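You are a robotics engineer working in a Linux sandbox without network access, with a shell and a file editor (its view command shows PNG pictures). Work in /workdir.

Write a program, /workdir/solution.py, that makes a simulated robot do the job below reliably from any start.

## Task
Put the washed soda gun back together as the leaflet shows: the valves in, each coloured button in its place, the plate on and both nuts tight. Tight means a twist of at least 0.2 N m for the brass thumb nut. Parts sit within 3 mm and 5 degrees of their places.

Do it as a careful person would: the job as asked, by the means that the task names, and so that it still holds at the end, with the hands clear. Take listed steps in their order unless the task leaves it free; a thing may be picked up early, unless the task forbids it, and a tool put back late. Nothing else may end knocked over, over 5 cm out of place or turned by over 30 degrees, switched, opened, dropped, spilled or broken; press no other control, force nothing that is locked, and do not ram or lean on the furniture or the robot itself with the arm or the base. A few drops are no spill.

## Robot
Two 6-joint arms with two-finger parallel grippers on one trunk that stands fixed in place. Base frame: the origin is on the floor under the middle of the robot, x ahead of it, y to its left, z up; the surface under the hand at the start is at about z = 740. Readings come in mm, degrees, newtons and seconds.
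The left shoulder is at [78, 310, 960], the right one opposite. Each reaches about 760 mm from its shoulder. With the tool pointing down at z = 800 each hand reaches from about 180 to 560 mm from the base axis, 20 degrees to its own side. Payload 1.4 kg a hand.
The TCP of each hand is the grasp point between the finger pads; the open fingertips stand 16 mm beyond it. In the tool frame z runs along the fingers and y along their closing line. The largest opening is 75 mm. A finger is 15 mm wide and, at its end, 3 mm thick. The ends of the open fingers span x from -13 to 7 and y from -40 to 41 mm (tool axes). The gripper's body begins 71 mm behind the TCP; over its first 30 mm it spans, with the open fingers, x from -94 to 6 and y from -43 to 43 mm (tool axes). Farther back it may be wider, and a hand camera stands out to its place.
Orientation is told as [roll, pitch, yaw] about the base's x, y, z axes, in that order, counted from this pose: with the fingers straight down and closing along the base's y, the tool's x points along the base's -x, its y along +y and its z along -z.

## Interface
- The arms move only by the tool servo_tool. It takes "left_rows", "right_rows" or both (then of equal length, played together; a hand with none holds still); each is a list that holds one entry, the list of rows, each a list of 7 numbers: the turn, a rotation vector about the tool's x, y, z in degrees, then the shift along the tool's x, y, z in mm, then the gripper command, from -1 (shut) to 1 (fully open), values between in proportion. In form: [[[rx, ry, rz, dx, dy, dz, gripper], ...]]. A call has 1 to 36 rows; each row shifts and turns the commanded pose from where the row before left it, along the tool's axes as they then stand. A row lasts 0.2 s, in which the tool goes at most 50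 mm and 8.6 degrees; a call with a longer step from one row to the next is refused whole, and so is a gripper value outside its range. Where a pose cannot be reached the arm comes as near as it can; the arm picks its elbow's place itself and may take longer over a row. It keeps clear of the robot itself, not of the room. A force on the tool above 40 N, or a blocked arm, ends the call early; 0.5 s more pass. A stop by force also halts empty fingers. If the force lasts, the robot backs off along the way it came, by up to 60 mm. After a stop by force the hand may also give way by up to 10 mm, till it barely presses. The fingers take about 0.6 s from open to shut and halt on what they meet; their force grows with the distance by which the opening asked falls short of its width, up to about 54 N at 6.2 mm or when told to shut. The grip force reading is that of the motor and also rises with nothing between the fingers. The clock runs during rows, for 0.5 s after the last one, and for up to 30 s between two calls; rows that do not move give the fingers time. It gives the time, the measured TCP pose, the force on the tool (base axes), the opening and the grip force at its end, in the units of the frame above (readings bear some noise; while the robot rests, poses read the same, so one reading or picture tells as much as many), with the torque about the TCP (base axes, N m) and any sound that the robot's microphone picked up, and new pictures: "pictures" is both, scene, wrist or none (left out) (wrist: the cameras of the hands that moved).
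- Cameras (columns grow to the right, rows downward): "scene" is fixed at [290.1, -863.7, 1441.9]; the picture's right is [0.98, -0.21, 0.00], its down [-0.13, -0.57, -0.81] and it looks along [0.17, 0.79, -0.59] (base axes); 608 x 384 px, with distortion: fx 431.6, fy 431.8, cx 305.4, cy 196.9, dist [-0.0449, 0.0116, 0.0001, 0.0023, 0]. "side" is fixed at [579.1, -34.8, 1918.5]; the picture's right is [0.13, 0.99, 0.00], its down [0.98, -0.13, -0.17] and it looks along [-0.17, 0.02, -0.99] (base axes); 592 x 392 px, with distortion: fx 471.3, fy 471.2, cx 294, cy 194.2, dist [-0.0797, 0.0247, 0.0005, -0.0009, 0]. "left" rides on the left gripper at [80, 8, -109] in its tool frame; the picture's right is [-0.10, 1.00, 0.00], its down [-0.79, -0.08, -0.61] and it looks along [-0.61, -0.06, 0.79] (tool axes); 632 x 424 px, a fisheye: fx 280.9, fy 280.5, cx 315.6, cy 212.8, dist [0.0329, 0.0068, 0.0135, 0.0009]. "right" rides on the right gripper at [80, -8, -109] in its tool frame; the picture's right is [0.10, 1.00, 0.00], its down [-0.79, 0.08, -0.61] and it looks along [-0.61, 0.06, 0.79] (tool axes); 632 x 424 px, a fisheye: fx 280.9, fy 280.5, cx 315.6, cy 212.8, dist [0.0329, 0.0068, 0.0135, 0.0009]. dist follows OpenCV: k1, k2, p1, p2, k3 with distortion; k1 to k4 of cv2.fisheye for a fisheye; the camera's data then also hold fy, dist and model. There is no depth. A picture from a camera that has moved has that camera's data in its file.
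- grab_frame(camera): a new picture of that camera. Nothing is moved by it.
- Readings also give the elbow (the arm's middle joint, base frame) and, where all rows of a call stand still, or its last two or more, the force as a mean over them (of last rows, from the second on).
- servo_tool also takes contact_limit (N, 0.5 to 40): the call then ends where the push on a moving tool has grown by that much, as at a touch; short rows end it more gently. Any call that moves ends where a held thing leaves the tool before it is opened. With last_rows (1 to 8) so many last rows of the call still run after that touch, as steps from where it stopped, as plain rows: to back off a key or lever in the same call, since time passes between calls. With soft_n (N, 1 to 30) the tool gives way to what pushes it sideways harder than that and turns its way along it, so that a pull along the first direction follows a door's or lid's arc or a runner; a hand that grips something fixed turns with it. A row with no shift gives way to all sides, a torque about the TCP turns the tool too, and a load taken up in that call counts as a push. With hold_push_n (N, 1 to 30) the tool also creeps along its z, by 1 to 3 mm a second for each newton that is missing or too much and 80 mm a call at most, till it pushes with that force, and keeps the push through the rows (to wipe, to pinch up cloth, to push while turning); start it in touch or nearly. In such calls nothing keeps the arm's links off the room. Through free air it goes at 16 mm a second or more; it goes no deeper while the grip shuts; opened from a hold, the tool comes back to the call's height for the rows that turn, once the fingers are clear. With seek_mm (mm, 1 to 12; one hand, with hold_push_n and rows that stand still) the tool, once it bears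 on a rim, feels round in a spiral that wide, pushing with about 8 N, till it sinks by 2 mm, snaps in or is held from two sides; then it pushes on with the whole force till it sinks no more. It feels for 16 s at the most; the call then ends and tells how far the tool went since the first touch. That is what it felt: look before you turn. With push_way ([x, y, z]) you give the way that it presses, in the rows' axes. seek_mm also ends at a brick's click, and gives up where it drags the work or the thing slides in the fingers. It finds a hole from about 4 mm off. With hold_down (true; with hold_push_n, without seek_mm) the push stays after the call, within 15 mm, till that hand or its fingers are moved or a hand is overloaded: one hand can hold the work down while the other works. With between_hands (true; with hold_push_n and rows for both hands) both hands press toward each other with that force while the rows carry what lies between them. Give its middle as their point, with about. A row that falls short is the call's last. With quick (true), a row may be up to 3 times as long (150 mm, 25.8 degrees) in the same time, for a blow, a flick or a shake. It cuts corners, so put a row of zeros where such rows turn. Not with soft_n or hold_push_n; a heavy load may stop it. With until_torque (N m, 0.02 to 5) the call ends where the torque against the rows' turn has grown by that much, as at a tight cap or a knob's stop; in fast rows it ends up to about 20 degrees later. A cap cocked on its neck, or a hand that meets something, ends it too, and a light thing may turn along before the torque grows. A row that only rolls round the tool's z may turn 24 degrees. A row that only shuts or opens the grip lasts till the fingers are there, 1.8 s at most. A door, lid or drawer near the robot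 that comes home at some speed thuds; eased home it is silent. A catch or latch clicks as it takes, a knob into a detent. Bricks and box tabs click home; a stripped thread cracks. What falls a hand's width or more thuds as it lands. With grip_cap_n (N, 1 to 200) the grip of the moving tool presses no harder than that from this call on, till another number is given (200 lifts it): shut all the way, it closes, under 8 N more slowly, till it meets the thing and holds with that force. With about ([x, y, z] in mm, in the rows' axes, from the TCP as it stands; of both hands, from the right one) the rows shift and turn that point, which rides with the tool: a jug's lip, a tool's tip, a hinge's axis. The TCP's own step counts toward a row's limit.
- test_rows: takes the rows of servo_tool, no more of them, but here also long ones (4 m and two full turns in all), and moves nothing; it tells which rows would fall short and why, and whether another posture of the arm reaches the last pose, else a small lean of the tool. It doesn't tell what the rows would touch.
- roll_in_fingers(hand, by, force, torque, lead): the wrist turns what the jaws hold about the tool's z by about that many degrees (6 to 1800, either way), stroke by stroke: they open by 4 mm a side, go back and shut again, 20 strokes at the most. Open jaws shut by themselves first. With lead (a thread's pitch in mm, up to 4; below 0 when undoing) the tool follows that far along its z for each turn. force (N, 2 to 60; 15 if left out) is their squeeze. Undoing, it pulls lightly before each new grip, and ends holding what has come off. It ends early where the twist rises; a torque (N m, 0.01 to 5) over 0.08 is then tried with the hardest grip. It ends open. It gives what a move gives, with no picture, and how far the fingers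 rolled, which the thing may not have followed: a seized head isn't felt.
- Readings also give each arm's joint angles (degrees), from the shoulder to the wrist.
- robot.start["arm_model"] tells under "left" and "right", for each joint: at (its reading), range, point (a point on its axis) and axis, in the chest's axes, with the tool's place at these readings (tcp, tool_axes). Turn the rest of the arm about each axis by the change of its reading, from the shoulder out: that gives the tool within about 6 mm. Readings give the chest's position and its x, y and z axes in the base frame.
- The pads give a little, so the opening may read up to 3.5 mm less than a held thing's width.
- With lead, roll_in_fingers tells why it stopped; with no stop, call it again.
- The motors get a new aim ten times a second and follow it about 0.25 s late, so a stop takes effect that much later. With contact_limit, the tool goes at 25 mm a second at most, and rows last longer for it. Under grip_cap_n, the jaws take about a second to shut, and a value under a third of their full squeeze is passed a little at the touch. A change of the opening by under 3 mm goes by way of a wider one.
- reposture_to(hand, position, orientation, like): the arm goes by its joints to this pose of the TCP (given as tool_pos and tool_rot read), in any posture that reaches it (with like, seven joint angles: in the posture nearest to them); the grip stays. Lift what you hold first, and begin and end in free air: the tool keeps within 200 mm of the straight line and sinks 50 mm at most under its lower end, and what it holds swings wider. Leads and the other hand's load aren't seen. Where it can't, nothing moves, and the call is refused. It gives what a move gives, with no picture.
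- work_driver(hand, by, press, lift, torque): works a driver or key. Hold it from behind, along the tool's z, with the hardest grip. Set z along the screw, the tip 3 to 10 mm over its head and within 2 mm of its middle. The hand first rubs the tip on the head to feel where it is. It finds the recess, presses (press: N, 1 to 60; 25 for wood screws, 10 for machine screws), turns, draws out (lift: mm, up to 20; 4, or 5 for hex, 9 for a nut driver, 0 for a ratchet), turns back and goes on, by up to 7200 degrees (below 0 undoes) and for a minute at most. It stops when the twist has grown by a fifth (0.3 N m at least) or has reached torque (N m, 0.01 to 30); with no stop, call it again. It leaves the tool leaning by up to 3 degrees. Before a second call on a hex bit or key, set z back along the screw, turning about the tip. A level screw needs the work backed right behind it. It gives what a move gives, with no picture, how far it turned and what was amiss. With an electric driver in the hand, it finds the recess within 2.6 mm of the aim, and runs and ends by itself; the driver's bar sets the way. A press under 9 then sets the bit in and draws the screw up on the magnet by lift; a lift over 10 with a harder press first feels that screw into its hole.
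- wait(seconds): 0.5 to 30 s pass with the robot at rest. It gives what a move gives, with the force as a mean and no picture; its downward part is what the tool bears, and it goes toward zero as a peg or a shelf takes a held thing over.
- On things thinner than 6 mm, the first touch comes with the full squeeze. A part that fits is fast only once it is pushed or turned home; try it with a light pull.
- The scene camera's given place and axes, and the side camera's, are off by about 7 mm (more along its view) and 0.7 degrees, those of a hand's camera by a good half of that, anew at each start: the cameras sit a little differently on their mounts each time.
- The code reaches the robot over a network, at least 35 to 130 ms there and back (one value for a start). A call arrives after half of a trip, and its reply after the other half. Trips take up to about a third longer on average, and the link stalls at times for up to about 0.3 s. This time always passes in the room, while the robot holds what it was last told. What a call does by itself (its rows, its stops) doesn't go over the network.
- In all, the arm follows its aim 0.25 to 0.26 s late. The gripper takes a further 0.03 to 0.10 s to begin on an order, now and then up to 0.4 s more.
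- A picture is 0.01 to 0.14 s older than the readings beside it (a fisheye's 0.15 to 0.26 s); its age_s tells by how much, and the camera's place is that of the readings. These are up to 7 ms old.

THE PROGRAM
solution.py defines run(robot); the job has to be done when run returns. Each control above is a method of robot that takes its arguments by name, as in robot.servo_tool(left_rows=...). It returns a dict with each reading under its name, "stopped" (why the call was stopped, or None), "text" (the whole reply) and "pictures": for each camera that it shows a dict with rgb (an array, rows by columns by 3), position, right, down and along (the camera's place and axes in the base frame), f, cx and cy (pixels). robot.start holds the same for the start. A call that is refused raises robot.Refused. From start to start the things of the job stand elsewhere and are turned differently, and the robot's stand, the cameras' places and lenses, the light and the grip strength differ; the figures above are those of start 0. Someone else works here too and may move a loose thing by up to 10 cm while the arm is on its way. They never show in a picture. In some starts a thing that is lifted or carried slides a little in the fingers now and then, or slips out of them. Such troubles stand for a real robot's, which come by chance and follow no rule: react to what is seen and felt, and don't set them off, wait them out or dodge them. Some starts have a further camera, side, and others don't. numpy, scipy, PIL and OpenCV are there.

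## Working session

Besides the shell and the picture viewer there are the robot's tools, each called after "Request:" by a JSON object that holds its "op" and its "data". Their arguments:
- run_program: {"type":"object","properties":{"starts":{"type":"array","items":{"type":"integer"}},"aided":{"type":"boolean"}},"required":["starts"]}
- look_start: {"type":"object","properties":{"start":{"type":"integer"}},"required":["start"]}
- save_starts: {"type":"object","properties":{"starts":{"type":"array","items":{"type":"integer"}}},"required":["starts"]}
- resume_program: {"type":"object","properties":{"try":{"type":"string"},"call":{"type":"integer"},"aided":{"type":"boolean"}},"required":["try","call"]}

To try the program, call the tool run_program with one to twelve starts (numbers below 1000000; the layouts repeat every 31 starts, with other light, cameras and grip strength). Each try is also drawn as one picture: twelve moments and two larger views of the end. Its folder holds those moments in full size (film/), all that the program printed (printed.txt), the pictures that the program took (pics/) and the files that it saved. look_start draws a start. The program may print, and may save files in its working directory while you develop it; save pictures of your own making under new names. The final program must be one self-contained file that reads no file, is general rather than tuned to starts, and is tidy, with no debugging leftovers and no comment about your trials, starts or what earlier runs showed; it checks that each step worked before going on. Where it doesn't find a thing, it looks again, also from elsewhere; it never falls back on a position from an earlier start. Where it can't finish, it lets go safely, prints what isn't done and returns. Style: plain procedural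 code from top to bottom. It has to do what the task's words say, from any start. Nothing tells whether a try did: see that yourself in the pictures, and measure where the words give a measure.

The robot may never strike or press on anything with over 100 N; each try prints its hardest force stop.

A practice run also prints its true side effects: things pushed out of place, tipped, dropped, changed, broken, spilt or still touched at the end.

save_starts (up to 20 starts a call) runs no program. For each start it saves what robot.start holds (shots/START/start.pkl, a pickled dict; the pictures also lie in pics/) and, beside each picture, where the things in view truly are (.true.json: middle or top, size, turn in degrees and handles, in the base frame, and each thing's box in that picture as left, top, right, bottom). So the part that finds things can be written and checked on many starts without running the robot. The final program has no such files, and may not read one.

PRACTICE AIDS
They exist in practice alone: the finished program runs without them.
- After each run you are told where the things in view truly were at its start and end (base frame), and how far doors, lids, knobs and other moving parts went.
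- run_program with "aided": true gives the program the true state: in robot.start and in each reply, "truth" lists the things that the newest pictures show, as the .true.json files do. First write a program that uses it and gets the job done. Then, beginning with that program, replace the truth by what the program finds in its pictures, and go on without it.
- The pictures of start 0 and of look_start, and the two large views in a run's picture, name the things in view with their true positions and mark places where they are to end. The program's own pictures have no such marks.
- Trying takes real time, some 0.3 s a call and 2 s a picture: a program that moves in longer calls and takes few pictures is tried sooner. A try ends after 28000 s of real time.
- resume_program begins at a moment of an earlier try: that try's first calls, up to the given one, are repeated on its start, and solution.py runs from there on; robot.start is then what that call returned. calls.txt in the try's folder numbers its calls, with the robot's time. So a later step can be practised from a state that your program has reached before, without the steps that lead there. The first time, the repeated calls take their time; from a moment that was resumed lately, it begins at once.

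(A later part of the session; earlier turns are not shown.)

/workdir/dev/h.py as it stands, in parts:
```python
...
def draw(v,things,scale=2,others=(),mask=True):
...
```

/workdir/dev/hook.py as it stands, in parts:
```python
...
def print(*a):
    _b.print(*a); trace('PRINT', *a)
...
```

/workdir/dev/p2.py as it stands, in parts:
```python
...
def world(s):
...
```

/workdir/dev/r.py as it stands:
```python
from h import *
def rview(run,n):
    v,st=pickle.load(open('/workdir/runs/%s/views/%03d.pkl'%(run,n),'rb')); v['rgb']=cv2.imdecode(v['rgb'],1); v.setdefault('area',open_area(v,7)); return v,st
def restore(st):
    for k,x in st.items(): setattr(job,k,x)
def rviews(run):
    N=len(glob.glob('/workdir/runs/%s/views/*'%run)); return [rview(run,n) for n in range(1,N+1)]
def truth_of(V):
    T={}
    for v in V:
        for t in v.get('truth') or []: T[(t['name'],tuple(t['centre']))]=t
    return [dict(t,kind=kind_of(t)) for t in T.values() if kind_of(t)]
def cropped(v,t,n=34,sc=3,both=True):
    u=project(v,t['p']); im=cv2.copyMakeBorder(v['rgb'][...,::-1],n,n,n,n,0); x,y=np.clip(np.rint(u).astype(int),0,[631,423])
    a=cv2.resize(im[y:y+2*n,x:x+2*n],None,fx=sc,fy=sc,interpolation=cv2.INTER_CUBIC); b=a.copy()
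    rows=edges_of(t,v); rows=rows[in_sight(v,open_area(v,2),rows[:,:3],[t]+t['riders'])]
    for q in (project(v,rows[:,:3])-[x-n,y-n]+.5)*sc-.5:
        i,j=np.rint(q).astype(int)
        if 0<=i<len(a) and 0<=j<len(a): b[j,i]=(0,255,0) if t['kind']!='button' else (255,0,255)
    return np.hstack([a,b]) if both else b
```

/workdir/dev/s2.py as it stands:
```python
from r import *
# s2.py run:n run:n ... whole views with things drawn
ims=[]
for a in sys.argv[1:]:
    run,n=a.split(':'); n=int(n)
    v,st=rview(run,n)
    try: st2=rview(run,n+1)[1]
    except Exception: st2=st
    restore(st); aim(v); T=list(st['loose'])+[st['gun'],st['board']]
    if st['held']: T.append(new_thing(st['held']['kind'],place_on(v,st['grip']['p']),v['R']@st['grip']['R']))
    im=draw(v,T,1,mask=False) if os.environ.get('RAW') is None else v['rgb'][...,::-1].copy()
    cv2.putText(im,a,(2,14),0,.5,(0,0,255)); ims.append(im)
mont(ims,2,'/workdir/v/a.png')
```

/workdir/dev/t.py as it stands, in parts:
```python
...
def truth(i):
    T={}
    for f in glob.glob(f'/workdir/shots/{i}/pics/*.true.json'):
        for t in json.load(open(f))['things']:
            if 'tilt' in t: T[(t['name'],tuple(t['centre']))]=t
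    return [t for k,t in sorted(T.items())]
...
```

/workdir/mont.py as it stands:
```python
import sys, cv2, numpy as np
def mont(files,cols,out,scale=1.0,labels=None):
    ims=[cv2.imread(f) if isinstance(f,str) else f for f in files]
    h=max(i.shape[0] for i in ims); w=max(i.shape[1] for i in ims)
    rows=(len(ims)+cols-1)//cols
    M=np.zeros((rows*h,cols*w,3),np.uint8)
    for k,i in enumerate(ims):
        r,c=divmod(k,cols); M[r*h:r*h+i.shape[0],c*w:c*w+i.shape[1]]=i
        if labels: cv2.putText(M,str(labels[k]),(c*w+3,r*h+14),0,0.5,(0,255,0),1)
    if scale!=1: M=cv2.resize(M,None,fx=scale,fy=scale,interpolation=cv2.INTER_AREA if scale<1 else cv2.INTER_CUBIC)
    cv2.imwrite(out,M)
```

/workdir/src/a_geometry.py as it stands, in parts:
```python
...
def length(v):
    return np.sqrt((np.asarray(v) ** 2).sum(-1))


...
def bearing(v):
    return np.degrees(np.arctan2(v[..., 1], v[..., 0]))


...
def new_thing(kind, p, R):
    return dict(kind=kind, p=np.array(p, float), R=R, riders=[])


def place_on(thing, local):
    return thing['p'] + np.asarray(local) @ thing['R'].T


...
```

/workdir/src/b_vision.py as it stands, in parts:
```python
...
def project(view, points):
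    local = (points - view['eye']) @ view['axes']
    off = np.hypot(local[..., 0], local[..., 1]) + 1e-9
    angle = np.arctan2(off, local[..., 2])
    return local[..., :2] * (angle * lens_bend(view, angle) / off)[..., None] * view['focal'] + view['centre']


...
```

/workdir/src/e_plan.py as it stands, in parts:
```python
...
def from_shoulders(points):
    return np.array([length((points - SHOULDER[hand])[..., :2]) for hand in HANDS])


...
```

```bash
cd /workdir; W=210 ./lg 025_start6 80 140 | grep -v "spot\|share"; echo; W=210 ./lg 025_start12 80 192 | grep -E "drag|gun|board|RELAY" | grep -v share; echo;  W=210 ./lg 025_start9 70 256 | grep -E "drag|gun|board|RELAY|PRINT" | grep -v share
```

```text
v22 86/11 look round [671.28 -315.96 750.] 0.06 ('right', (186.50690991036595))
v22 86/12 calibrate [0.66 0.77 0.54] gun [610.87 -8.82 836.84] -172.59 {'left': array([1.16, -0.18, -0.64, 3.79, -0.55, 1.41]), 'right': array([1.13, -1.62, 0.66, -0.69, -0.78, -3.34])}
v22 86/14 fit gun [0.75 0.61] [610.87 -8.85 836.83] -172.6 ('soda g', [590.0, -19.0, 804.0], 'tilt', 1, 'yaw', -174.0)
v22 86/15 calibrate [0.67 0.78 0.55] gun [610.85 -8.32 836.8] -172.57 {'left': array([1.2 , -0.19, -0.63, 3.81, -0.56, 1.41]), 'right': array([1.19, -1.63, 0.7 , -0.75, -0.81, -3.32])}
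v22 86/22 FOUND valve [498.03 234.64 763.44] tilt 0.01 -130.24 0.83 [-0.01 0.01 -0.46]
v22 86/22 FOUND valve [602.98 107.03 763.45] tilt 0.0 -162.07 0.8 [-0.04 -0.03 -0.44]
v22 86/22 FOUND button [500.56 -126.25 758.42] tilt 0.01 -88.24 0.79 [0.7 0.9 -0.11]
v22 86/22 FOUND button [539.32 -181.54 758.41] tilt 0.01 -114.74 0.78 [-0.91 0.7 -0.06]
v22 86/22 FOUND valve [615.74 320.05 763.48] tilt 0.01 -92.73 0.76 [-0. 0.01 -0.51]
v22 86/22 FOUND valve [378.43 257.03 763.51] tilt 0.0 62.74 0.74 [0.01 0.05 -0.09]
v22 86/22 FOUND button [384.34 -219.01 758.41] tilt 0.0 -170.19 0.74 [1.12 -0.08 -0.16]
v22 86/22 FOUND button [555.72 -340.81 748.47] tilt 0.0 -130.4 0.73 [-0.55 -0.38 -0.03]
v22 86/22 FOUND valve [670. 264.18 753.47] tilt 0.0 -104.09 0.73 [0.05 0.06 -0.7]
v22 86/22 FOUND button [411.21 -114.71 758.49] tilt 0.01 -162.61 0.69 [0.18 0.86 -0.41]
v22 86/22 FOUND nut [380.57 -71.51 760.93] tilt 0.01 -120.52 0.67 [0.25 1.02 -0.13]
v22 86/22 FOUND nut [452.18 -224.3 760.95] tilt 0.01 110.99 0.66 [0.28 0.82 -0.24]
v22 86/22 FOUND valve [622. 353. 753.47] tilt 0.0 -90.81 0.65 [0.06 0.08 -0.59]
v22 86/23 FOUND button [572.44 -119.85 758.35] tilt 0.01 -118.69 0.63 [0.35 0.07 -0.81]
v22 86/23 STEP making room
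v22 86/25 gun cost 74.42 barred 0 options 175
v22 86/25 drag 11.92 1 [-173.87 46.59 0.] to [436.75 21.55 838.] 170.85 blockers 0
v23 104/25 gun [613.07 -8.75 837.69] moved [2.22 -0.43 0.89] tilt 1.22 0.61
v23 106/25 lower miss [-0.04 0.58 -1.98] had [0. 0. 0.]
v23 116/25 dragged [-157.68 46.56 0.] of [-173.87 46.59 0.]
v24 122/25 gun guess [459.38 18.09 837.69] 171.38 ('soda g', [438.0, 15.0, 805.0], 'tilt', 0, 'yaw', 170.0)
v26 133/27 fit gun [0.69 0.54 0.55 0.7] [457.91 13.53 839.69] 171.17 ('soda g', [438.0, 15.0, 805.0], 'tilt', 0, 'yaw', 170.0)
v27 137/27 board moved [10.33 5.96 0.] [0. -0. 0.05] 0.02
v27 137/30 gun cost 11.8 barred 0 options 0
v27 137/30 STEP valve 1
v27 137/30 FIT valve None [378.43 257.03 763.51] left 352.74 20.0

v22 81/12 calibrate [0.66 0.74 0.42] gun [560.76 -10.13 836.85] 18.71 {'left': array([-0.29, -1.39, 0.28, 0.07, -0.9 , 0.41]), 'right': array([-0.4 , -1.13, 0.24, 1.43, -1.67, 0.82])}
v22 81/14 fit gun [0.59 0.48] [560.73 -10.16 836.81] 18.7 ('soda g', [588.0, 7.0, 802.0], 'tilt', 3, 'yaw', 20.0)
v22 81/15 calibrate [0.67 0.75 0.44] gun [560.42 -10.25 836.67] 18.66 {'left': array([-0.29, -1.38, 0.28, 0.11, -0.92, 0.41]), 'right': array([-0.41, -1.15, 0.27, 1.46, -1.66, 0.82])}
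v22 81/26 gun cost 45.4 barred 0 options 250
v22 81/26 drag 3.88 0 [-144.89 -38.82 0.] to [416.21 -50.89 838.] 16.75 blockers 2
v22 81/28 RELAY valve [379.96 -4.22 763.48] 0.0 right 402.98 15.0
v23 102/29 sight valve [380.97 -3.87 763.46] moved [1.02 0.34 -0.02] tilt 0.01 0.55 reverse 0.22 ('gun va', [385.0, 1.0, 763.0], 'tilt', 0, 'yaw', 153.0)
v24 106/29 sight valve [381.45 -2.87 763.35] moved [0.48 1. -0.12] tilt 0.02 0.71 reverse 0.3 ('gun va', [385.0, 1.0, 763.0], 'tilt', 0, 'yaw', 153.0)
v25 110/29 held [3.18 0.26 24.7] axis [-0.25 -0. -0.97] moved [-0.48 0.26 -0.26] 0.5 at [381.08 -2.17 799.61] ('gun va', [385.0, 1.0, 799.0], 'tilt', 0, 'yaw', 153.0)
v27 121/30 sight valve [439.36 -278.61 763.52] moved [-1.14 1.7 -0.02] tilt 0.01 0.6 reverse 0.19 ('gun va', [446.0, -273.0, 763.0], 'tilt', 0, 'yaw', 108.0)
v27 121/32 RELAY button [404.22 -48.88 758.44] 0.01 left -60.65 20.0
v33 157/34 gun [560.69 -9.7 836.69] moved [0.26 0.55 0.02] tilt 3.46 0.62
v33 169/34 dragged [-142.84 -29.75 0.] of [-144.89 -38.82 0.]
v34 175/34 gun guess [422.76 -40.56 836.69] 14.92 ('soda g', [457.0, -35.0, 804.0], 'tilt', 1, 'yaw', 10.0)
v36 186/36 fit gun [0.25 0.17 0.65 0.8] [423.79 -47.17 839.34] 9.5 ('soda g', [457.0, -35.0, 804.0], 'tilt', 1, 'yaw', 10.0)
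v37 190/36 board moved [-23.9 -6.52 0.02] [0.01 -0. -1.9] 0.5
v37 190/39 gun cost 0.61 barred 0 options 0

v22 75/13 calibrate [0.66 0.68 0.25] gun [514.83 161.32 836.1] -173.26 {'left': array([0.54, -1.35, 0.42, 0.37, 0.19, -0.98]), 'right': array([-0.08, -0.85, -0.41, 0.14, 0.84, 0.15])}
v22 75/14 fit gun [0.33 0.33] [514.84 161.05 836.43] 6.8 ('soda g', [515.0, 158.0, 804.0], 'tilt', 4, 'yaw', -174.0)
v22 75/15 calibrate [0.65 0.72 0.27] gun [514.48 160.8 836.28] 6.72 {'left': array([0.49, -1.36, 0.48, 0.36, 0.17, -0.96]), 'right': array([-0.2 , -1.04, -0.04, 0.04, 0.91, 0.11])}
v22 75/27 gun cost 7.04 barred 0 options 29
v22 75/27 drag 5.25 0 [-75. -129.9 0.] to [430.53 55.85 838.] 33.16 blockers 3
v22 75/28 RELAY nut [516.06 44.41 760.79] 0.02 left 338.95 35.0
v28 119/31 RELAY valve [347.18 113.85 763.4] 0.0 right 57.77 20.0
v29 131/32 sight valve [350.14 119.16 763.44] moved [2.96 5.32 0.04] tilt 0.0 0.67 reverse 0.2 ('gun va', [350.0, 113.0, 763.0], 'tilt', 0, 'yaw', 100.0)
v30 135/32 sight valve [351.41 121.03 763.55] moved [1.27 1.87 0.11] tilt 0.0 0.9 reverse 0.31 ('gun va', [350.0, 113.0, 763.0], 'tilt', 0, 'yaw', 100.0)
v31 141/33 sight valve [351. 120.96 763.62] moved [-0.41 -0.08 0.07] tilt 0.01 0.77 reverse 0.27 ('gun va', [350.0, 113.0, 763.0], 'tilt', 0, 'yaw', 100.0)
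v32 144/33 held [5.31 0.46 24.14] axis [-0.33 -0. -0.94] moved [0.08 0.46 -0.03] 0.53 at [350.1 120.22 798.39] ('gun va', [349.0, 112.0, 798.0], 'tilt', 0, 'yaw', 100.0)
v34 156/34 sight valve [475.47 -238.84 763.39] moved [-4.26 0.91 -0.03] tilt 0.0 0.86 reverse 0.2 ('gun va', [475.0, -240.0, 763.0], 'tilt', 0, 'yaw', 41.0)
v34 156/37 RELAY button [422.51 64.66 758.35] 0.0 right 61.12 25.0
v40 188/39 gun [513.69 161.34 836.41] moved [-0.79 0.53 0.13] tilt 3.4 0.31
v40 192/39 PRINT making room: the fingers did not shut on the thing as they should
v42 199/40 fit gun [0.38 0.38 0.62 0.52] [540.79 166.36 835.31] -172.04 ('soda g', [515.0, 158.0, 804.0], 'tilt', 4, 'yaw', -174.0)
v43 202/41 board moved [-0.28 0.47 -0.] [0. 0. -0.12] 0.68
v45 215/46 gun cost 10.92 barred 0 options 37
v45 215/46 drag 5.79 1 [-60. -103.92 0.] to [469.22 89.92 838.] -142.25 blockers 0
v46 228/46 gun [541.6 164.87 834.66] moved [0.81 -1.49 -0.65] tilt 2.16 0.53
v46 238/46 dragged [-55.7 -107.88 0.] of [-60. -103.92 0.]
v47 244/46 gun guess [474.76 87.68 834.66] -141.25 ('soda g', [445.0, 77.0, 805.0], 'tilt', 0, 'yaw', -119.0)
v49 249/48 fit gun [0.11 0.08 0.81 0.66] [455.73 105.56 840.59] -118.55 ('soda g', [445.0, 77.0, 805.0], 'tilt', 0, 'yaw', -119.0)
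v50 253/48 board moved [-0.01 -0.09 0.01] [-0. -0. 0.05] 0.58
v50 253/52 gun cost 3.61 barred 0 options 0
v50 253/55 gun cost 3.61 barred 0 options 0
```

```bash
cd /workdir; W=170 ./lg 025_start6 104 122 XXX | cut -c5-; ls runs/025_start6 runs/025_start6/film | head -30; cd dev; rm -f ../v/a.png; RAW=1 python s2.py 025_start6:23 025_start6:24 025_start6:25 025_start6:26
```

```text
4/25 . 30 r 12 [547.8 -17.3 888.2] off [-2. 0.6 -10.1] F [1.7, 1.2, -0.3] Mz 0.0 w 21.7 
104/25 gun [613.07 -8.75 837.69] moved [2.22 -0.43 0.89] tilt 1.22 0.61
106/25 . 31 r 9 [552.1 -18.6 866.5] off [-0. 2.8 9.8] F [2.5, 1.1, 1.6] Mz -0.02 w 21.7 
106/25 lower miss [-0.04 0.58 -1.98] had [0. 0. 0.]
107/25 . 32 r 2 [551.8 -19.4 865.5] off [-0.3 2. 8.9] F [0.2, -0.2, 1.2] Mz -0.02 w 5.0 
114/25 . 33 r 31 [423.4 19.6 871.7] off [36.5 -45. -44.5] F [16.0, -2.3, -12.2] Mz -0.04 w 5.2 
116/25 . 34 r 5 [394.4 28.5 872.8] off [42.7 -46.3 -41.5] F [17.4, -1.9, -14.4] Mz 0.0 w 5.2 
116/25 dragged [-157.68 46.56 0.] of [-173.87 46.59 0.]
118/25 . 35 r 9 [398.3 24.6 868.6] off [3.9 -3.9 4.1] F [-1.5, -3.2, 1.9] Mz -0.01 w 5.0 
119/25 . 36 r 2 [400.1 22.7 868.6] off [1.8 -2. 0.1] F [-1.4, -1.2, -0.4] Mz -0.02 w 4.9 
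120/25 . 37 r 2 [399.6 23.1 868.8] off [1.3 -1.5 0.2] F [-1.8, 0.0, -0.1] Mz -0.03 w 25.9 
122/25 . 38 r 7 [400.7 23.1 908.5] off [-0.3 -1.5 -10.5] F [0.4, 0.3, -0.6] Mz 0.01 w 25.9 
122/25 gun guess [459.38 18.09 837.69] 171.38 ('soda g', [438.0, 15.0, 805.0], 'tilt', 0, 'yaw', 170.0)
runs/025_start6:
calls.txt
film
film.png
log.txt
pics
printed.txt
solution.py
views

runs/025_start6/film:
00_0s.png
01_42s.png
02_114s.png
03_163s.png
04_239s.png
05_337s.png
06_523s.png
07_743s.png
08_927s.png
09_1137s.png
10_1426s.png
11_1619s.png
```

View /workdir/v/a.png

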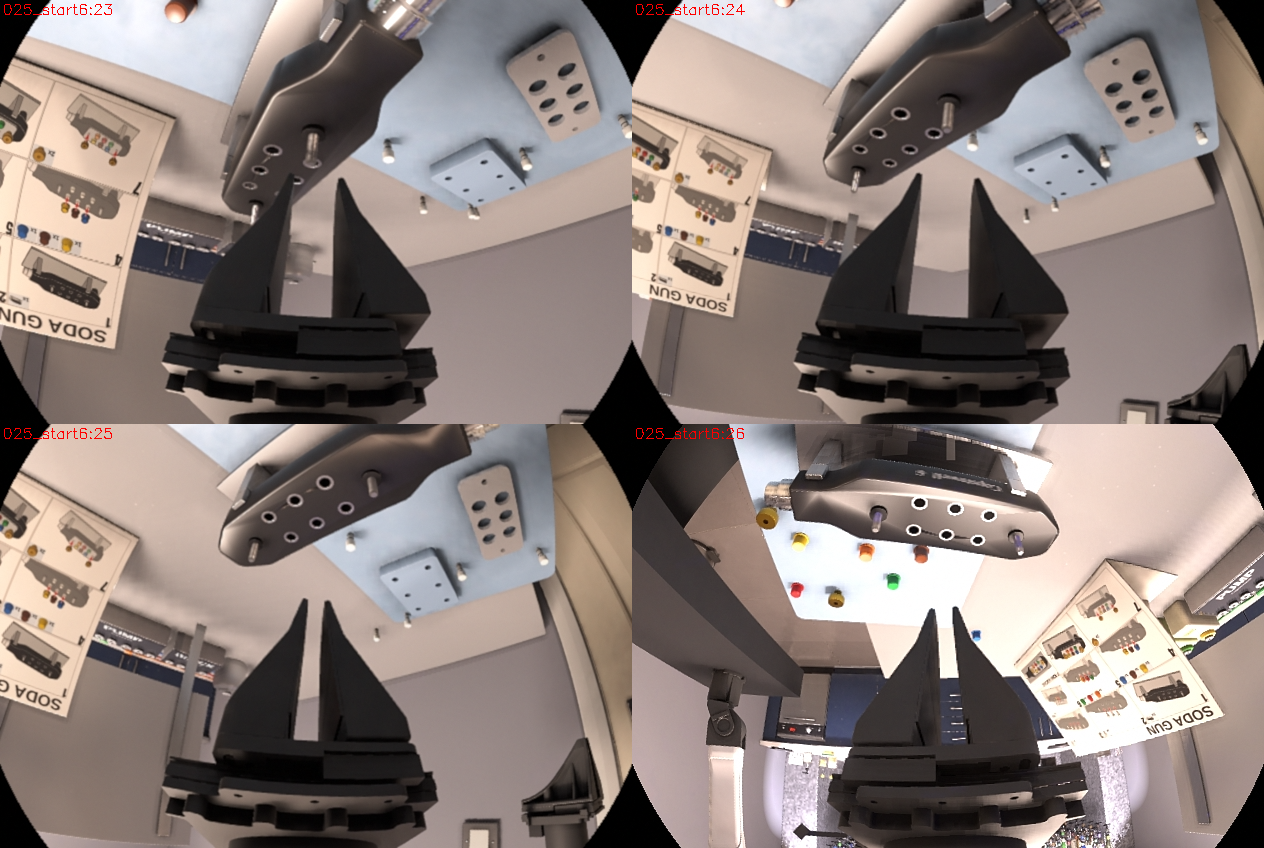

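```bash
cd /workdir; for r in runs/025_start* runs/024_start* runs/023_start*; do grep -B2 " dragged " $r/log.txt | grep -v "^--" | sed 's/  */ /g' | awk -v r=$r '/ \. /{ i=index($0," F "); if ($5>3) printf "%s ", substr($0,i,26); next} {print r, $0}' | sed 's/runs.//'; grep -E " drag |board moved" $r/log.txt | sed 's/  */ /g; s/^/        /'; done 2>/dev/null | cut -c1-170 | head -70
```

```text
 F [9.2, 2.2, -7.7] Mz 0.0  F [7.4, 2.7, -4.1] Mz 0.1 025_start0 184/50 dragged [-87.77 -47.23 0. ] of [-86.6 -50. 0. ]
 F [6.2, 9.2, -12.8] Mz -0 025_start0 251/58 dragged [-12.15 -63.42 0. ] of [-18.12 -67.61 0. ]
 F [5.2, -9.0, -10.8] Mz 0 025_start0 286/64 dragged [-21.13 38.54 0. ] of [-20. 34.64 0. ]
        76/42 drag 5.41 1 [-86.6 -50. 0. ] to [434.23 37.12 838. ] -119.55 blockers 2
        209/53 board moved [-0.72 0.84 0.01] [0. 0.01 0.02] 0.41
        209/55 drag 4.17 1 [-18.12 -67.61 0. ] to [418.84 -21.44 838. ] -106.45 blockers 1
        272/61 board moved [-2.08 1.62 0.01] [ 0. 0. -0.26] 0.56
        272/63 drag 2.7 0 [-20. 34.64 0. ] to [409.65 17.47 838. ] -95.91 blockers 0
        312/66 board moved [-1.52 0.75 0.01] [ 0. 0. -0.17] 0.46
        501/84 board moved [-2.62 0.73 0.01] [ 0. 0. -0.35] 0.55
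 F [5.0, -0.2, -9.1] Mz -0 025_start1 198/56 dragged [-140.34 1.1 0. ] of [-150. 0. 0.]
        97/48 drag 3.5 0 [-150. 0. 0.] to [429.34 -18.25 838. ] 58.41 blockers 2
        219/58 board moved [-1.33 1.44 -0. ] [ 0.01 0. -0.31] 0.55
        432/75 board moved [-1.79 -0.05 -0.01] [-0. 0.01 -0.27] 0.67
 F [6.0, 6.0, -10.7] Mz 0. 025_start11 152/30 dragged [-135.15 -65.42 0. ] of [-129.9 -75. 0. ]
 F [7.4, 0.0, -8.9] Mz 0.0 025_start11 1416/104 dragged [-42.58 20.45 0. ] of [-48.3 12.94 0. ]
        95/26 drag 3.89 0 [-129.9 -75. 0. ] to [453.48 -50.89 838. ] 61.55 blockers 1
        174/33 board moved [-0.71 -0.3 -0. ] [-0. -0. -0.12] 0.59
        318/48 board moved [-0.71 -0.22 -0.01] [ 0. -0. -0.11] 0.59
        410/68 board moved [-0.29 -0.12 -0.01] [-0.01 -0. -0.02] 0.62
        1302/89 board moved [-0.99 0.52 -0.01] [-0.01 -0. -0.08] 0.6
        1322/95 drag 3.92 1 [-48.3 12.94 0. ] to [418.76 -31.07 838. ] 86.86 blockers 2
        1440/107 board moved [-0.51 -1.37 -0. ] [-0.01 0. 0.11] 0.58
 F [12.3, 4.2, -17.0] Mz 0  F [11.7, 2.6, -15.1] Mz - 025_start12 169/34 dragged [-142.84 -29.75 0. ] of [-144.89 -38.82 0. ]
        81/26 drag 3.88 0 [-144.89 -38.82 0. ] to [416.21 -50.89 838. ] 16.75 blockers 2
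        190/36 board moved [-23.9 -6.52 0.02] [ 0.01 -0. -1.9 ] 0.5
        281/48 board moved [-0.74 -0.08 0.02] [0.01 0. 0.09] 0.58
        346/58 board moved [ 0.11 -0.52 0.02] [0.01 0. 0.21] 0.49
        437/70 board moved [-0.18 -0.37 0.02] [0.01 0. 0.21] 0.55
 F [7.0, 5.1, -12.0] Mz -0 025_start15 194/34 dragged [-120.19 -71.23 0. ] of [-121.24 -70. 0. ]
        74/25 drag 5.71 1 [-121.24 -70. 0. ] to [446.58 -49.7 838. ] -127.41 blockers 3
        215/37 board moved [ 0.01 -0.97 0.01] [ 0. -0.01 -0.14] 0.59
        287/45 board moved [ 0.15 -1.76 0. ] [-0. 0. 0.11] 0.64
        421/61 board moved [ 0.22 -0.66 -0. ] [ 0. -0. 0.09] 0.62
        568/75 board moved [-0.42 -1.4 0. ] [ 0. -0. -0.11] 0.64
 F [-3.8, 8.9, -13.6] Mz - 025_start2 201/59 dragged [ 0.56 -136.26 0. ] of [ -0. -140. 0.]
 F [5.1, -1.0, -11.5] Mz 0 025_start2 327/73 dragged [-129.3 -6.36 0. ] of [-140. 0. 0.]
        150/55 drag 33.39 1 [ -0. -140. 0.] to [538.86 49.28 838. ] -89.56 blockers 1
        226/62 board moved [-0.48 0.04 0.01] [-0. 0. 0.02] 0.59
        226/64 drag 5.38 0 [-140. 0. 0.] to [440.96 69.01 838. ] -55.54 blockers 3
        352/75 board moved [-0.1 0.5 -0. ] [-0. 0.01 0.15] 0.61
        514/91 board moved [-0.33 2.13 0. ] [-0.01 0. 0.22] 0.4
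        574/97 board moved [0.69 1.96 0. ] [-0.01 0. 0.4 ] 0.46
        677/106 board moved [-0.34 0.52 -0. ] [-0.01 0. 0.11] 0.66
        1610/119 board moved [-0.06 0.88 -0. ] [-0.01 0. 0.03] 0.53
 F [16.0, -2.3, -12.2] Mz   F [17.4, -1.9, -14.4] Mz  025_start6 116/25 dragged [-157.68 46.56 0. ] of [-173.87 46.59 0. ]
 F [11.3, -6.8, -10.4] Mz   F [14.9, -8.7, -15.1] Mz  025_start6 208/41 dragged [-7.61 0.96 0. ] of [-25.98 15. 0. ]
 F [10.2, -7.2, -10.3] Mz   F [16.1, -8.7, -14.6] Mz  025_start6 250/46 dragged [-7.14 -0.41 0. ] of [-25.98 15. 0. ]
 F [9.1, -7.4, -10.2] Mz - 025_start6 289/50 dragged [-23.87 22.18 0. ] of [-21.21 21.21 0. ]
        86/25 drag 11.92 1 [-173.87 46.59 0. ] to [436.75 21.55 838. ] 170.85 blockers 0
        137/27 board moved [10.33 5.96 0. ] [ 0. -0. 0.05] 0.02
        163/33 board moved [6.06 5.49 0. ] [ 0. -0. -0.07] 0.01
        192/40 drag 11.32 1 [-25.98 15. 0. ] to [430.58 25.71 838. ] 167.27 blockers 0
        234/43 board moved [7.69 5.82 0. ] [ 0. -0. -0.3] 0.02
        234/45 drag 11.32 1 [-25.98 15. 0. ] to [431.03 25.71 838. ] 167.33 blockers 0
        275/48 board moved [ 4.74 6.39 -0. ] [-0. -0. -0.21] 0.02
        275/50 drag 11.32 1 [-21.21 21.21 0. ] to [434.85 28.33 838. ] 165.16 blockers 0
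        314/53 board moved [ 9.38 5.31 -0. ] [ 0. -0. 0.31] 0.02
        368/60 board moved [9.2 5.76 0. ] [ 0. -0. 0.75] 0.03
        465/73 board moved [9.81 4.84 0. ] [ 0. -0. 0.54] 0.01
        642/115 board moved [11.96 5.95 0. ] [ 0. -0. 0.31] 0.02
        856/193 board moved [8.07 5.37 0. ] [ 0. -0. 0.84] 0.02
        931/200 board moved [12.46 5.06 -0. ] [ 0. -0. 0.44] 0.02
        1311/414 board moved [14.56 9.1 0. ] [ 0. 0. -0.18] 0.02
 F [6.2, 1.2, -8.5] Mz -0. 025_start9 238/46 dragged [ -55.7 -107.88 0. ] of [ -60. -103.92 0. ]
        75/27 drag 5.25 0 [ -75. -129.9 0. ] to [430.53 55.85 838. ] 33.16 blockers 3
        202/41 board moved [-0.28 0.47 -0. ] [ 0. 0. -0.12] 0.68
        215/46 drag 5.79 1 [ -60. -103.92 0. ] to [469.22 89.92 838. ] -142.25 blockers 0
        253/48 board moved [-0.01 -0.09 0.01] [-0. -0. 0.05] 0.58
        427/69 board moved [-0.81 1.34 0.01] [-0. 0. -0.12] 0.49
```

```bash
cd /workdir/dev; ls ../shots | tr '\n' ' '; sed -n 1,40p t.py; sed -n 1,50p p2.py
```

```text
0 1 10 11 12 13 14 15 16 17 18 19 2 20 21 22 23 24 25 26 27 28 29 3 30 31 32 33 4 5 6 7 8 9 import sys; sys.path.insert(0,'/workdir/dev'); sys.path.insert(0,'/workdir')
from kin import *
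from mont import mont
import pickle, glob, json
from scipy.optimize import least_squares
np.set_printoptions(precision=2,suppress=True,linewidth=170)
def cam_of(p): return np.array(p['position'],float), np.array([p['right'],p['down'],p['along']],float).T
def proj(p,X,C=None):
    c,R=C or cam_of(p)
    x=(np.atleast_2d(X)-c)@R
    r=np.hypot(x[:,0],x[:,1])+1e-9; th=np.arctan2(r,x[:,2]); k=p['dist']
    d=th*(1+k[0]*th**2+k[1]*th**4+k[2]*th**6+k[3]*th**8)/r
    return np.c_[p['f']*x[:,0]*d+p['cx'],p['fy']*x[:,1]*d+p['cy']]
def ray(p,uv):
    uv=np.atleast_2d(uv).astype(float)
    x=(uv[:,0]-p['cx'])/p['f']; y=(uv[:,1]-p['cy'])/p['fy']; d=np.hypot(x,y)+1e-9; th=d.copy(); k=p['dist']
    for i in range(20): th=d/(1+k[0]*th**2+k[1]*th**4+k[2]*th**6+k[3]*th**8)
    return np.c_[x/d*np.sin(th),y/d*np.sin(th),np.cos(th)]
def truth(i):
    T={}
    for f in glob.glob(f'/workdir/shots/{i}/pics/*.true.json'):
        for t in json.load(open(f))['things']:
            if 'tilt' in t: T[(t['name'],tuple(t['centre']))]=t
    return [t for k,t in sorted(T.items())]
STARTS=[0,3,4,5,8,10,13,18,24,25,26,29]
def data(s,run='007'):
    out=[]
    for f in sorted(glob.glob(f'/workdir/runs/{run}_start{s}/r*.pkl')):
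        r=pickle.load(open(f,'rb'))
        for h in ('left','right'):
            if h in r['pictures']: out.append((h,r,r['pictures'][h]))
    return out
def crop(im,u,n,s=3):
    x,y=int(u[0]),int(u[1]); P=cv2.copyMakeBorder(im,n,n,n,n,0); x=np.clip(x,0,im.shape[1]);y=np.clip(y,0,im.shape[0])
    return cv2.resize(P[y:y+2*n,x:x+2*n],None,fx=s,fy=s,interpolation=cv2.INTER_CUBIC)
from h import *
def world(s):
    T=tt.truth(s); pl=[t for t in T if 'plate' in t['name']][0]; y=pl['yaw']; y=y if y<0 else y-180; R=about(Z,y)
    job.plate=new_thing('plate',np.r_[pl['centre'][:2],761.5],R); job.board=new_thing('board',job.plate['p']+R@[150,70,-11.5],R)
    g=[t for t in T if 'body' in t['name']][0]; job.gun=new_thing('gun',np.r_[g['centre'][:2],837]+about(Z,g['yaw'])@[-26,0,0],about(Z,g['yaw']))
    job.leaflet=new_thing('leaflet',place_on(job.board,[330,265,122]),R@about(X,61)); job.loose=[job.plate]; rng=np.random.default_rng(s)
    for t in T:
        k=kind_of(t)
        if k in RIMS:
            p=np.array(t['centre'],float); ax=about(Z,rng.uniform(0,360))@about(Y,t['tilt'])@Z
            job.loose.append(part_at(k,p,ax,750 if t['foot_top_z'][0]>748 else 740))
def apply(part,way):
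    grip,R,laid=way; up=tilt_of(laid)<30
    trace('relay',part['kind'],part['p'].round(),'t',round(tilt_of(part)),grip['hand'],grip['heading']%360,grip['lean'],'->',laid['p'].round(),round(tilt_of(laid)))
    if part is job.plate: part.update(p=laid['p'],R=about(Z,bearing(R[:,0])))
    else: part.update(part_at(part['kind'],laid['p'],Z if up else about(Z,bearing(laid['R'][:,2]))@about(Y,LYING_TILT[part['kind']])@Z,ground_at(laid['p'])))
    return up
if __name__=='__main__':
  for s in [int(a) for a in sys.argv[1:] if a!='-v'] or range(31):
    world(s); t0=time.time(); relays=0; drags=[]; fails=[]; leans=[]
    for k in range(4):
        d=plan_drag()
        if not d: break
        stud,shift,poses,blockers=d
        for part in blockers:
            for i in range(2):
                w=plan_relay(part,poses); relays+=1
                if not w: fails.append(('blocker',part['kind'],part['p'].round())); break
                if apply(part,w): break
        job.gun=poses[0]; job.gun['p'][2]=837; drags.append((stud,int(length(shift)),len(blockers)))
    for kind,seats in (('valve',PORTS),('button',PORTS),('plate',[0*X]),('nut',STUDS)):
        for loc in seats:
            seat=seat_of(kind,loc); C=[p for p in job.loose if p['kind']==kind]
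            if not C: continue
            part=min(C,key=lambda p:from_shoulders(p['p']).min()+3*tilt_of(p))
            for i in range(4):
                cost,grip,R=plan_seating(part,seat)
                if grip: leans.append('%s%d'%(grip['hand'][0],grip['lean'])+('!%d'%cost if cost>6 else '')); break
                w=plan_relay(part); relays+=1
                if not w: break
                apply(part,w)
            if not grip: fails.append((kind,part['p'].round().tolist(),round(tilt_of(part)),round(bearing(part['R'][:,2]))))
            job.loose=[p for p in job.loose if p is not part]; part.update(p=seat['p'],R=seat['R']); job.gun['riders'].append(part)
    print(s,'%.0fs'%(time.time()-t0),'drags',drags,'gun',job.gun['p'][:2].round(),round(bearing(job.gun['R'][:,0])),'relays',relays,' '.join(leans),'FAIL' if fails else '',*fails,flush=True)
```

```bash
cd /workdir/dev; cat > o1.py <<'EOF'
from p2 import *
for s in range(31):
    world(s); T=tt.truth(s); g=[t for t in T if 'body' in t['name']][0]
    c=(place_on(job.gun,[[-98,45,0],[-98,-45,0],[148,45,0],[148,-45,0]])-job.board['p'])@job.board['R']
    st=place_on(job.gun,STUDS)
    print(s,'gun',job.gun['p'][:2].round(),'yaw',g['yaw'],'z',g['centre'][2],'tilt',g['tilt'],'board',job.board['p'][:2].round(),round(bearing(job.board['R'][:,0])),'nose over',(c[:2,1]-150).round(),'hose over',(c[2:,1]-150).round(),'reach',from_shoulders(job.gun['p']).round(),'studs',from_shoulders(st).min(0).round())
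EOF
python o1.py
```

```text
0 gun [488.  89.] yaw -90.0 z 805.0 tilt 0 board [423.  66.] -90 nose over [ -40. -130.] hose over [ -40. -130.] reach [477. 578.] studs [455. 506.]
1 gun [548.  -9.] yaw 100.0 z 805.0 tilt 0 board [470.   5.] -90 nose over [-100.  -11.] hose over [-143.  -54.] reach [577. 568.] studs [550. 540.]
2 gun [535. 179.] yaw -90.0 z 805.0 tilt 0 board [470. 155.] -90 nose over [ -40. -130.] hose over [ -40. -130.] reach [490. 675.] studs [479. 508.]
3 gun [585.  79.] yaw -90.0 z 805.0 tilt 0 board [520.  55.] -90 nose over [ -40. -130.] hose over [ -40. -130.] reach [570. 648.] studs [550. 595.]
4 gun [585.  29.] yaw -90.0 z 805.0 tilt 0 board [520.   5.] -90 nose over [ -40. -130.] hose over [ -40. -130.] reach [591. 620.] studs [567. 591.]
5 gun [525.  -6.] yaw -89.0 z 805.0 tilt 0 board [462. -30.] -89 nose over [ -42. -132.] hose over [ -42. -132.] reach [556. 550.] studs [526. 522.]
6 gun [616. -16.] yaw -174.0 z 804.0 tilt 1 board [513.   7.] -90 nose over [55. 46.] hose over [-190. -199.] reach [640. 624.] studs [679. 570.]
7 gun [576.  33.] yaw 5.0 z 803.0 tilt 1 board [456.   5.] -91 nose over [-133. -124.] hose over [112. 121.] reach [581. 614.] studs [533. 631.]
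8 gun [535.  29.] yaw -90.0 z 805.0 tilt 0 board [470.   5.] -90 nose over [ -40. -130.] hose over [ -40. -130.] reach [547. 578.] studs [521. 547.]
9 gun [541. 161.] yaw -174.0 z 804.0 tilt 4 board [370.  55.] -90 nose over [123. 114.] hose over [-122. -131.] reach [501. 666.] studs [555. 447.]
10 gun [551.  69.] yaw -12.0 z 804.0 tilt 1 board [470.  55.] -90 nose over [-156. -175.] hose over [85. 66.] reach [542. 614.] studs [486. 599.]
11 gun [549.  43.] yaw 93.0 z 805.0 tilt 3 board [420.  55.] -90 nose over [-60.  29.] hose over [-73.  17.] reach [553. 598.] studs [569. 525.]
12 gun [564.  -2.] yaw 20.0 z 802.0 tilt 3 board [420.   5.] -90 nose over [-114.  -83.] hose over [117. 148.] reach [587. 585.] studs [528. 625.]
13 gun [535. -21.] yaw -90.0 z 805.0 tilt 0 board [470. -45.] -90 nose over [ -40. -130.] hose over [ -40. -130.] reach [573. 551.] studs [543. 524.]
14 gun [485. 129.] yaw -90.0 z 805.0 tilt 0 board [420. 105.] -90 nose over [ -40. -130.] hose over [ -40. -130.] reach [458. 604.] studs [440. 483.]
15 gun [535.  29.] yaw -90.0 z 805.0 tilt 0 board [470.   5.] -90 nose over [ -40. -130.] hose over [ -40. -130.] reach [547. 578.] studs [521. 547.]
16 gun [488.  99.] yaw -74.0 z 805.0 tilt 0 board [370.  55.] -90 nose over [ -16. -102.] hose over [ 52. -35.] reach [473. 585.] studs [437. 513.]
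17 gun [490. -47.] yaw -84.0 z 805.0 tilt 0 board [460. -47.] -90 nose over [ -85. -175.] hose over [ -59. -149.] reach [553. 499.] studs [514. 478.]
18 gun [485. -21.] yaw -90.0 z 805.0 tilt 0 board [420. -45.] -90 nose over [ -40. -130.] hose over [ -40. -130.] reach [533. 508.] studs [500. 479.]
19 gun [602.  30.] yaw -1.0 z 803.0 tilt 1 board [470.   5.] -90 nose over [-115. -117.] hose over [131. 129.] reach [605. 635.] studs [554. 658.]
20 gun [531.   4.] yaw 92.0 z 805.0 tilt 0 board [470.  55.] -90 nose over [-131.  -41.] hose over [-139.  -49.] reach [556. 561.] studs [533. 526.]
21 gun [578. -46.] yaw -89.0 z 805.0 tilt 0 board [513. -72.] -89 nose over [ -40. -130.] hose over [ -40. -130.] reach [623. 577.] studs [591. 554.]
22 gun [485. -71.] yaw -90.0 z 805.0 tilt 0 board [420. -95.] -90 nose over [ -40. -130.] hose over [ -40. -130.] reach [564. 483.] studs [513. 458.]
23 gun [541.  66.] yaw 134.0 z 803.0 tilt 4 board [370.  55.] -90 nose over [ 57. 122.] hose over [-114.  -49.] reach [535. 605.] studs [590. 481.]
24 gun [595.  -4.] yaw -4.0 z 803.0 tilt 1 board [470.  55.] -90 nose over [-120. -126.] hose over [126. 120.] reach [615. 611.] studs [564. 661.]
25 gun [622.  25.] yaw -27.0 z 804.0 tilt 1 board [520.   5.] -90 nose over [-115. -156.] hose over [104.  63.] reach [626. 649.] studs [568. 682.]
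26 gun [501.  90.] yaw -92.0 z 805.0 tilt 0 board [469.  55.] -90 nose over [ -70. -160.] hose over [ -78. -168.] reach [488. 589.] studs [468. 514.]
27 gun [ 597. -102.] yaw 86.0 z 805.0 tilt 0 board [470. -95.] -90 nose over [-75.  15.] hose over [-57.  32.] reach [671. 573.] studs [551. 599.]
28 gun [485.  29.] yaw -90.0 z 805.0 tilt 0 board [420.   5.] -90 nose over [ -40. -130.] hose over [ -40. -130.] reach [504. 537.] studs [475. 504.]
29 gun [ 561. -194.] yaw 122.0 z 804.0 tilt 1 board [435.  88.] -45 nose over [-326. -239.] hose over [-271. -183.] reach [703. 512.] studs [535. 495.]
30 gun [598. -42.] yaw 167.0 z 804.0 tilt 1 board [470.   5.] -90 nose over [64. 84.] hose over [-176. -156.] reach [638. 597.] studs [643. 553.]
```

```bash
cd /workdir; W=210 ./lg 025_start15 244 258 | grep -v "spot\|share"; W=210 ./lg 025_start15 315 331 | grep -v "spot\|share"; W=210 ./lg 025_start15 375 392 | grep -v "spot\|share"; echo; W=210 ./lg 025_start11 276 289 | grep -v "spot\|share"; W=210 ./lg 025_start11 351 392 | grep -v "spot\|share"
```

```text
v51 244/41 gun [426.06 -41.76 839.5] moved [-0.22 -0.45 -0.43] tilt 1.23 0.69
v51 244/41 seated [0.04 0.02 -0.24] 0.72 0.64 ('gun va', [448.0, -18.0, 834.0], 'tilt', 0, 'yaw', -56.0) ('soda g', [424.0, -70.0, 805.0], 'tilt', 0, 'yaw', -101.0)
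v51 244/41 STEP valve 2
v51 244/41 FIT valve None [376.24 298.82 763.63] left 2.29 15.0
v52 248/42 sight valve [375.94 299.46 763.68] moved [-0.3 0.64 0.05] tilt 0.02 0.72 reverse 0.2 ('gun va', [378.0, 296.0, 763.0], 'tilt', 0, 'yaw', -82.0)
v52 251/42 lower miss [-0.06 -1.11 0.25] had [2.24 1.18 1.01]
v53 252/42 sight valve [376.28 298.72 763.5] moved [0.35 -0.74 -0.17] tilt 0.02 0.8 reverse 0.24 ('gun va', [378.0, 296.0, 763.0], 'tilt', 0, 'yaw', -82.0)
v53 252/42 take miss [0.28 -2.26 0.38]
v54 256/42 held scores 0.67 0.66 0.42 0.0
v54 256/42 held [4.21 0.33 22.83] axis [-0.25 -0. -0.97] moved [-0.17 0.33 -0.03] 0.67 at [376.8 298.55 799.73] ('gun va', [379.0, 296.0, 799.0], 'tilt', 1, 'yaw', -82.0)
v54 256/42 PRINT valve 2: the valve sits badly in the fingers
v54 258/42 set down 1.26 [380. 300. 763.69] 0.6
v65 315/49 look round [507.4 367.59 750.] 0.08 ('left', (187.52432587837583))
v65 315/50 FOUND button [418.76 381.18 748.41] tilt 0.0 -97.64 0.77 [0.23 1.42 -0.24]
v65 315/50 FOUND valve [472.43 295.21 763.55] tilt 0.01 -82.16 0.64 [-0.05 -0.03 -0.47]
v65 315/50 FOUND valve [380.54 301.15 763.54] tilt 0.01 -63.74 0.58 [-0.05 -0.02 -0.44]
v65 315/52 gun cost 0.0 barred 0 options 0
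v65 315/52 STEP valve 2
v65 315/53 FIT valve None [380.54 301.15 763.54] left -3.74 15.0
v66 323/53 sight valve [380.83 300.48 763.55] moved [0.29 -0.67 0.01] tilt 0.02 0.76 reverse 0.19 ('gun va', [383.0, 299.0, 763.0], 'tilt', 0, 'yaw', -87.0)
v66 325/53 lower miss [-0.68 -0.95 0.03] had [2.19 0.81 1.36]
v67 326/53 sight valve [381.49 301.12 763.4] moved [0.66 0.63 -0.15] tilt 0.02 0.8 reverse 0.23 ('gun va', [383.0, 299.0, 763.0], 'tilt', 0, 'yaw', -87.0)
v67 326/53 take miss [-0.21 -0.52 -0.12]
v68 330/53 held scores 0.76 0.73 0.65 0.0
v68 330/53 held [4.76 0.25 23.21] axis [-0.25 -0. -0.97] moved [-0.18 0.25 -0.06] 0.76 at [382.43 301.61 799.86] ('gun va', [384.0, 299.0, 800.0], 'tilt', 1, 'yaw', -87.0)
v68 330/53 PRINT valve 2: the valve sits badly in the fingers
v80 379/57 sight button [397.79 -289.11 758.31] moved [-0.42 -1.75 -0.06] tilt 0.0 0.71 reverse 0.24 ('brown ', [401.0, -290.0, 758.0], 'tilt', 0, 'yaw', -37.0)
v80 381/57 lower miss [1.83 0.73 1.12] had [0.13 0.14 -0.69]
v81 382/57 sight button [398.47 -288.6 758.09] moved [0.68 0.51 -0.22] tilt 0.01 0.6 reverse 0.28 ('brown ', [401.0, -290.0, 758.0], 'tilt', 0, 'yaw', -37.0)
v81 382/57 take miss [2.52 0.85 0.7]
v82 386/58 held scores 0.22 0.24 0.06 10.0
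v82 386/58 held [-0.56 0.21 14.73] axis [-0.16 0. -0.99] moved [-0.24 0.21 -0.07] 0.22 at [399.6 -288.74 795.73] ('brown ', [402.0, -290.0, 796.0], 'tilt', 0, 'yaw', -36.0)
v83 391/58 gun [425.62 -40.35 838.92] moved [-1.26 0.39 -0.41] tilt 0.45 0.69
v83 391/58 held scores 0.15 0.19 0.66 10.0
v83 391/58 held [-0.67 0.11 14.78] axis [-0.15 0. -0.99] moved [-0.1 -0.09 0.05] 0.15 at [440.32 -44.27 890.88] ('brown ', [443.0, -47.0, 891.0], 'tilt', 0, 'yaw', 11.0)
v83 391/58 PRINT brown button: the button is not seen well in the fingers

v57 278/44 sight button [503.55 -191.5 758.18] moved [-1.32 -2.4 -0.16] tilt 0.01 0.74 reverse 0.26 ('brown ', [507.0, -180.0, 758.0], 'tilt', 0, 'yaw', 157.0)
v57 280/44 lower miss [-0.51 -0.3 -1.05] had [0.24 0.57 0.28]
v58 281/44 sight button [503.61 -191.51 757.89] moved [0.06 -0.01 -0.29] tilt 0.02 0.61 reverse 0.17 ('brown ', [507.0, -180.0, 758.0], 'tilt', 0, 'yaw', 157.0)
v58 281/44 take miss [-0.36 -0.8 -1.84]
v59 285/45 held scores 0.36 0.4 0.6 10.0
v59 285/45 held [2.77 0.04 16.96] axis [-0.14 0. -0.99] moved [-0.44 0.04 0.03] 0.36 at [503.71 -191.32 792.27] ('brown ', [507.0, -180.0, 792.0], 'tilt', 0, 'yaw', 158.0)
v60 288/45 gun [446.65 -39.16 837.7] moved [0.17 -0.48 -0.59] tilt 2.1 0.7
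v60 288/45 held scores 0.13 0.22 4.81 35.0
v60 288/45 held [2.74 -0.03 17.12] axis [-0.14 0. -0.99] moved [-0.02 -0.06 0.16] 0.13 at [434.2 -32.4 888.7] ('brown ', [433.0, -25.0, 888.0], 'tilt', 1, 'yaw', 173.0)
v60 288/45 PRINT brown button: the button is not seen well in the fingers
v73 351/57 look round [491.56 -12.91 768.88] 0.1 ('right', (233.10274394550362))
v73 351/59 FOUND valve [388.4 38.5 763.48] tilt 0.01 -47.04 0.71 [0.01 -0. -0.04]
v73 351/62 gun cost 0.53 barred 0 options 0
v73 351/62 STEP brown button
v73 351/62 FIT button brown [379.98 -219.06 758.24] right 12.95 10.0
v74 360/63 sight button [379.56 -219.81 758.16] moved [-0.42 -0.75 -0.08] tilt 0.01 0.74 reverse 0.3 ('brown ', [382.0, -213.0, 758.0], 'tilt', 0, 'yaw', 159.0)
v74 363/63 lower miss [0.65 -0.23 0.21] had [0.65 0.5 0.44]
v75 364/63 sight button [379.55 -219.3 757.97] moved [-0.01 0.51 -0.19] tilt 0.02 0.62 reverse 0.25 ('brown ', [382.0, -213.0, 758.0], 'tilt', 0, 'yaw', 159.0)
v75 364/63 take miss [0.83 -0.32 -0.18]
v76 368/63 held scores 0.27 0.28 0.6 10.0
v76 368/63 held [1.42 0.13 15.69] axis [-0.16 0. -0.99] moved [-0.23 0.13 0.07] 0.27 at [380.05 -218.9 794.99] ('brown ', [382.0, -213.0, 795.0], 'tilt', 0, 'yaw', 159.0)
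v77 372/64 gun [446.37 -38.71 836.81] moved [1.06 0.43 -3.8] tilt 1.22 0.67
v77 372/64 held scores 0.08 0.17 0.12 20.0
v77 372/64 held [1.12 0.01 15.66] axis [-0.15 -0. -0.99] moved [-0.29 -0.12 -0.03] 0.08 at [432.74 -33.73 890.9] ('brown ', [432.0, -26.0, 891.0], 'tilt', 0, 'yaw', 180.0)
v77 372/64 PRINT brown button: the button is not seen well in the fingers
v77 374/64 set down 2.11 [380. -220. 758.68] 1.66
v78 381/64 lower miss [0.45 0.02 0.78] had [0.88 0.42 0.52]
v79 386/65 sight button [380.13 -219.32 758.24] moved [-0.36 0.76 -0.13] tilt 0.01 0.71 reverse 0.22 ('brown ', [382.0, -213.0, 758.0], 'tilt', 0, 'yaw', 165.0)
v79 386/65 STEP plate
v79 386/65 FIT plate None [356.19 200.26 761.54] right 88.71 30.0
v80 391/65 plate [355.1 203.51 762.15] 0.27 ('button', [350.0, 205.0, 761.0], 'tilt', 0, 'yaw', -90.0)
v80 391/65 PRINT plate: the plate is not where it was
```

```bash
cd /workdir/dev; rm -f ../v/a.png; cat > s3.py <<'EOF'
from r import *
# s3.py run:n ... crops round the TCP
ims=[]; sc=int(os.environ.get('SC',3))
for a in sys.argv[1:]:
    run,n=a.split(':'); n=int(n); v,st=rview(run,n)
    try: st2=rview(run,n+1)[1]
    except Exception: st2=st
    restore(st); aim(v); T=[t for t in st2['loose'] if length(t['p']-v['p'])<90]+[st2['gun']]
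    if st2['held'] and st['held']: T.append(new_thing(st2['held']['kind'],place_on(v,st2['grip']['p']),v['R']@st2['grip']['R']))
    im=draw(v,T,sc,mask=False); raw=cv2.resize(v['rgb'][...,::-1],None,fx=sc,fy=sc,interpolation=cv2.INTER_CUBIC)
    x,y=(project(v,place_on(v,[2,0,22]))*sc).astype(int); sl=np.s_[max(0,y-130):y+110,x-110:x+110]
    o=np.vstack([raw[sl],im[sl]]); cv2.putText(o,a[4:],(2,14),0,.5,(0,0,255)); ims.append(o)
mont(ims,6,'/workdir/v/a.png')
EOF
python s3.py 025_start15:82 025_start15:83 025_start11:60 025_start11:77 025_start2:93 025_start2:94
```

```text
(no output)
```

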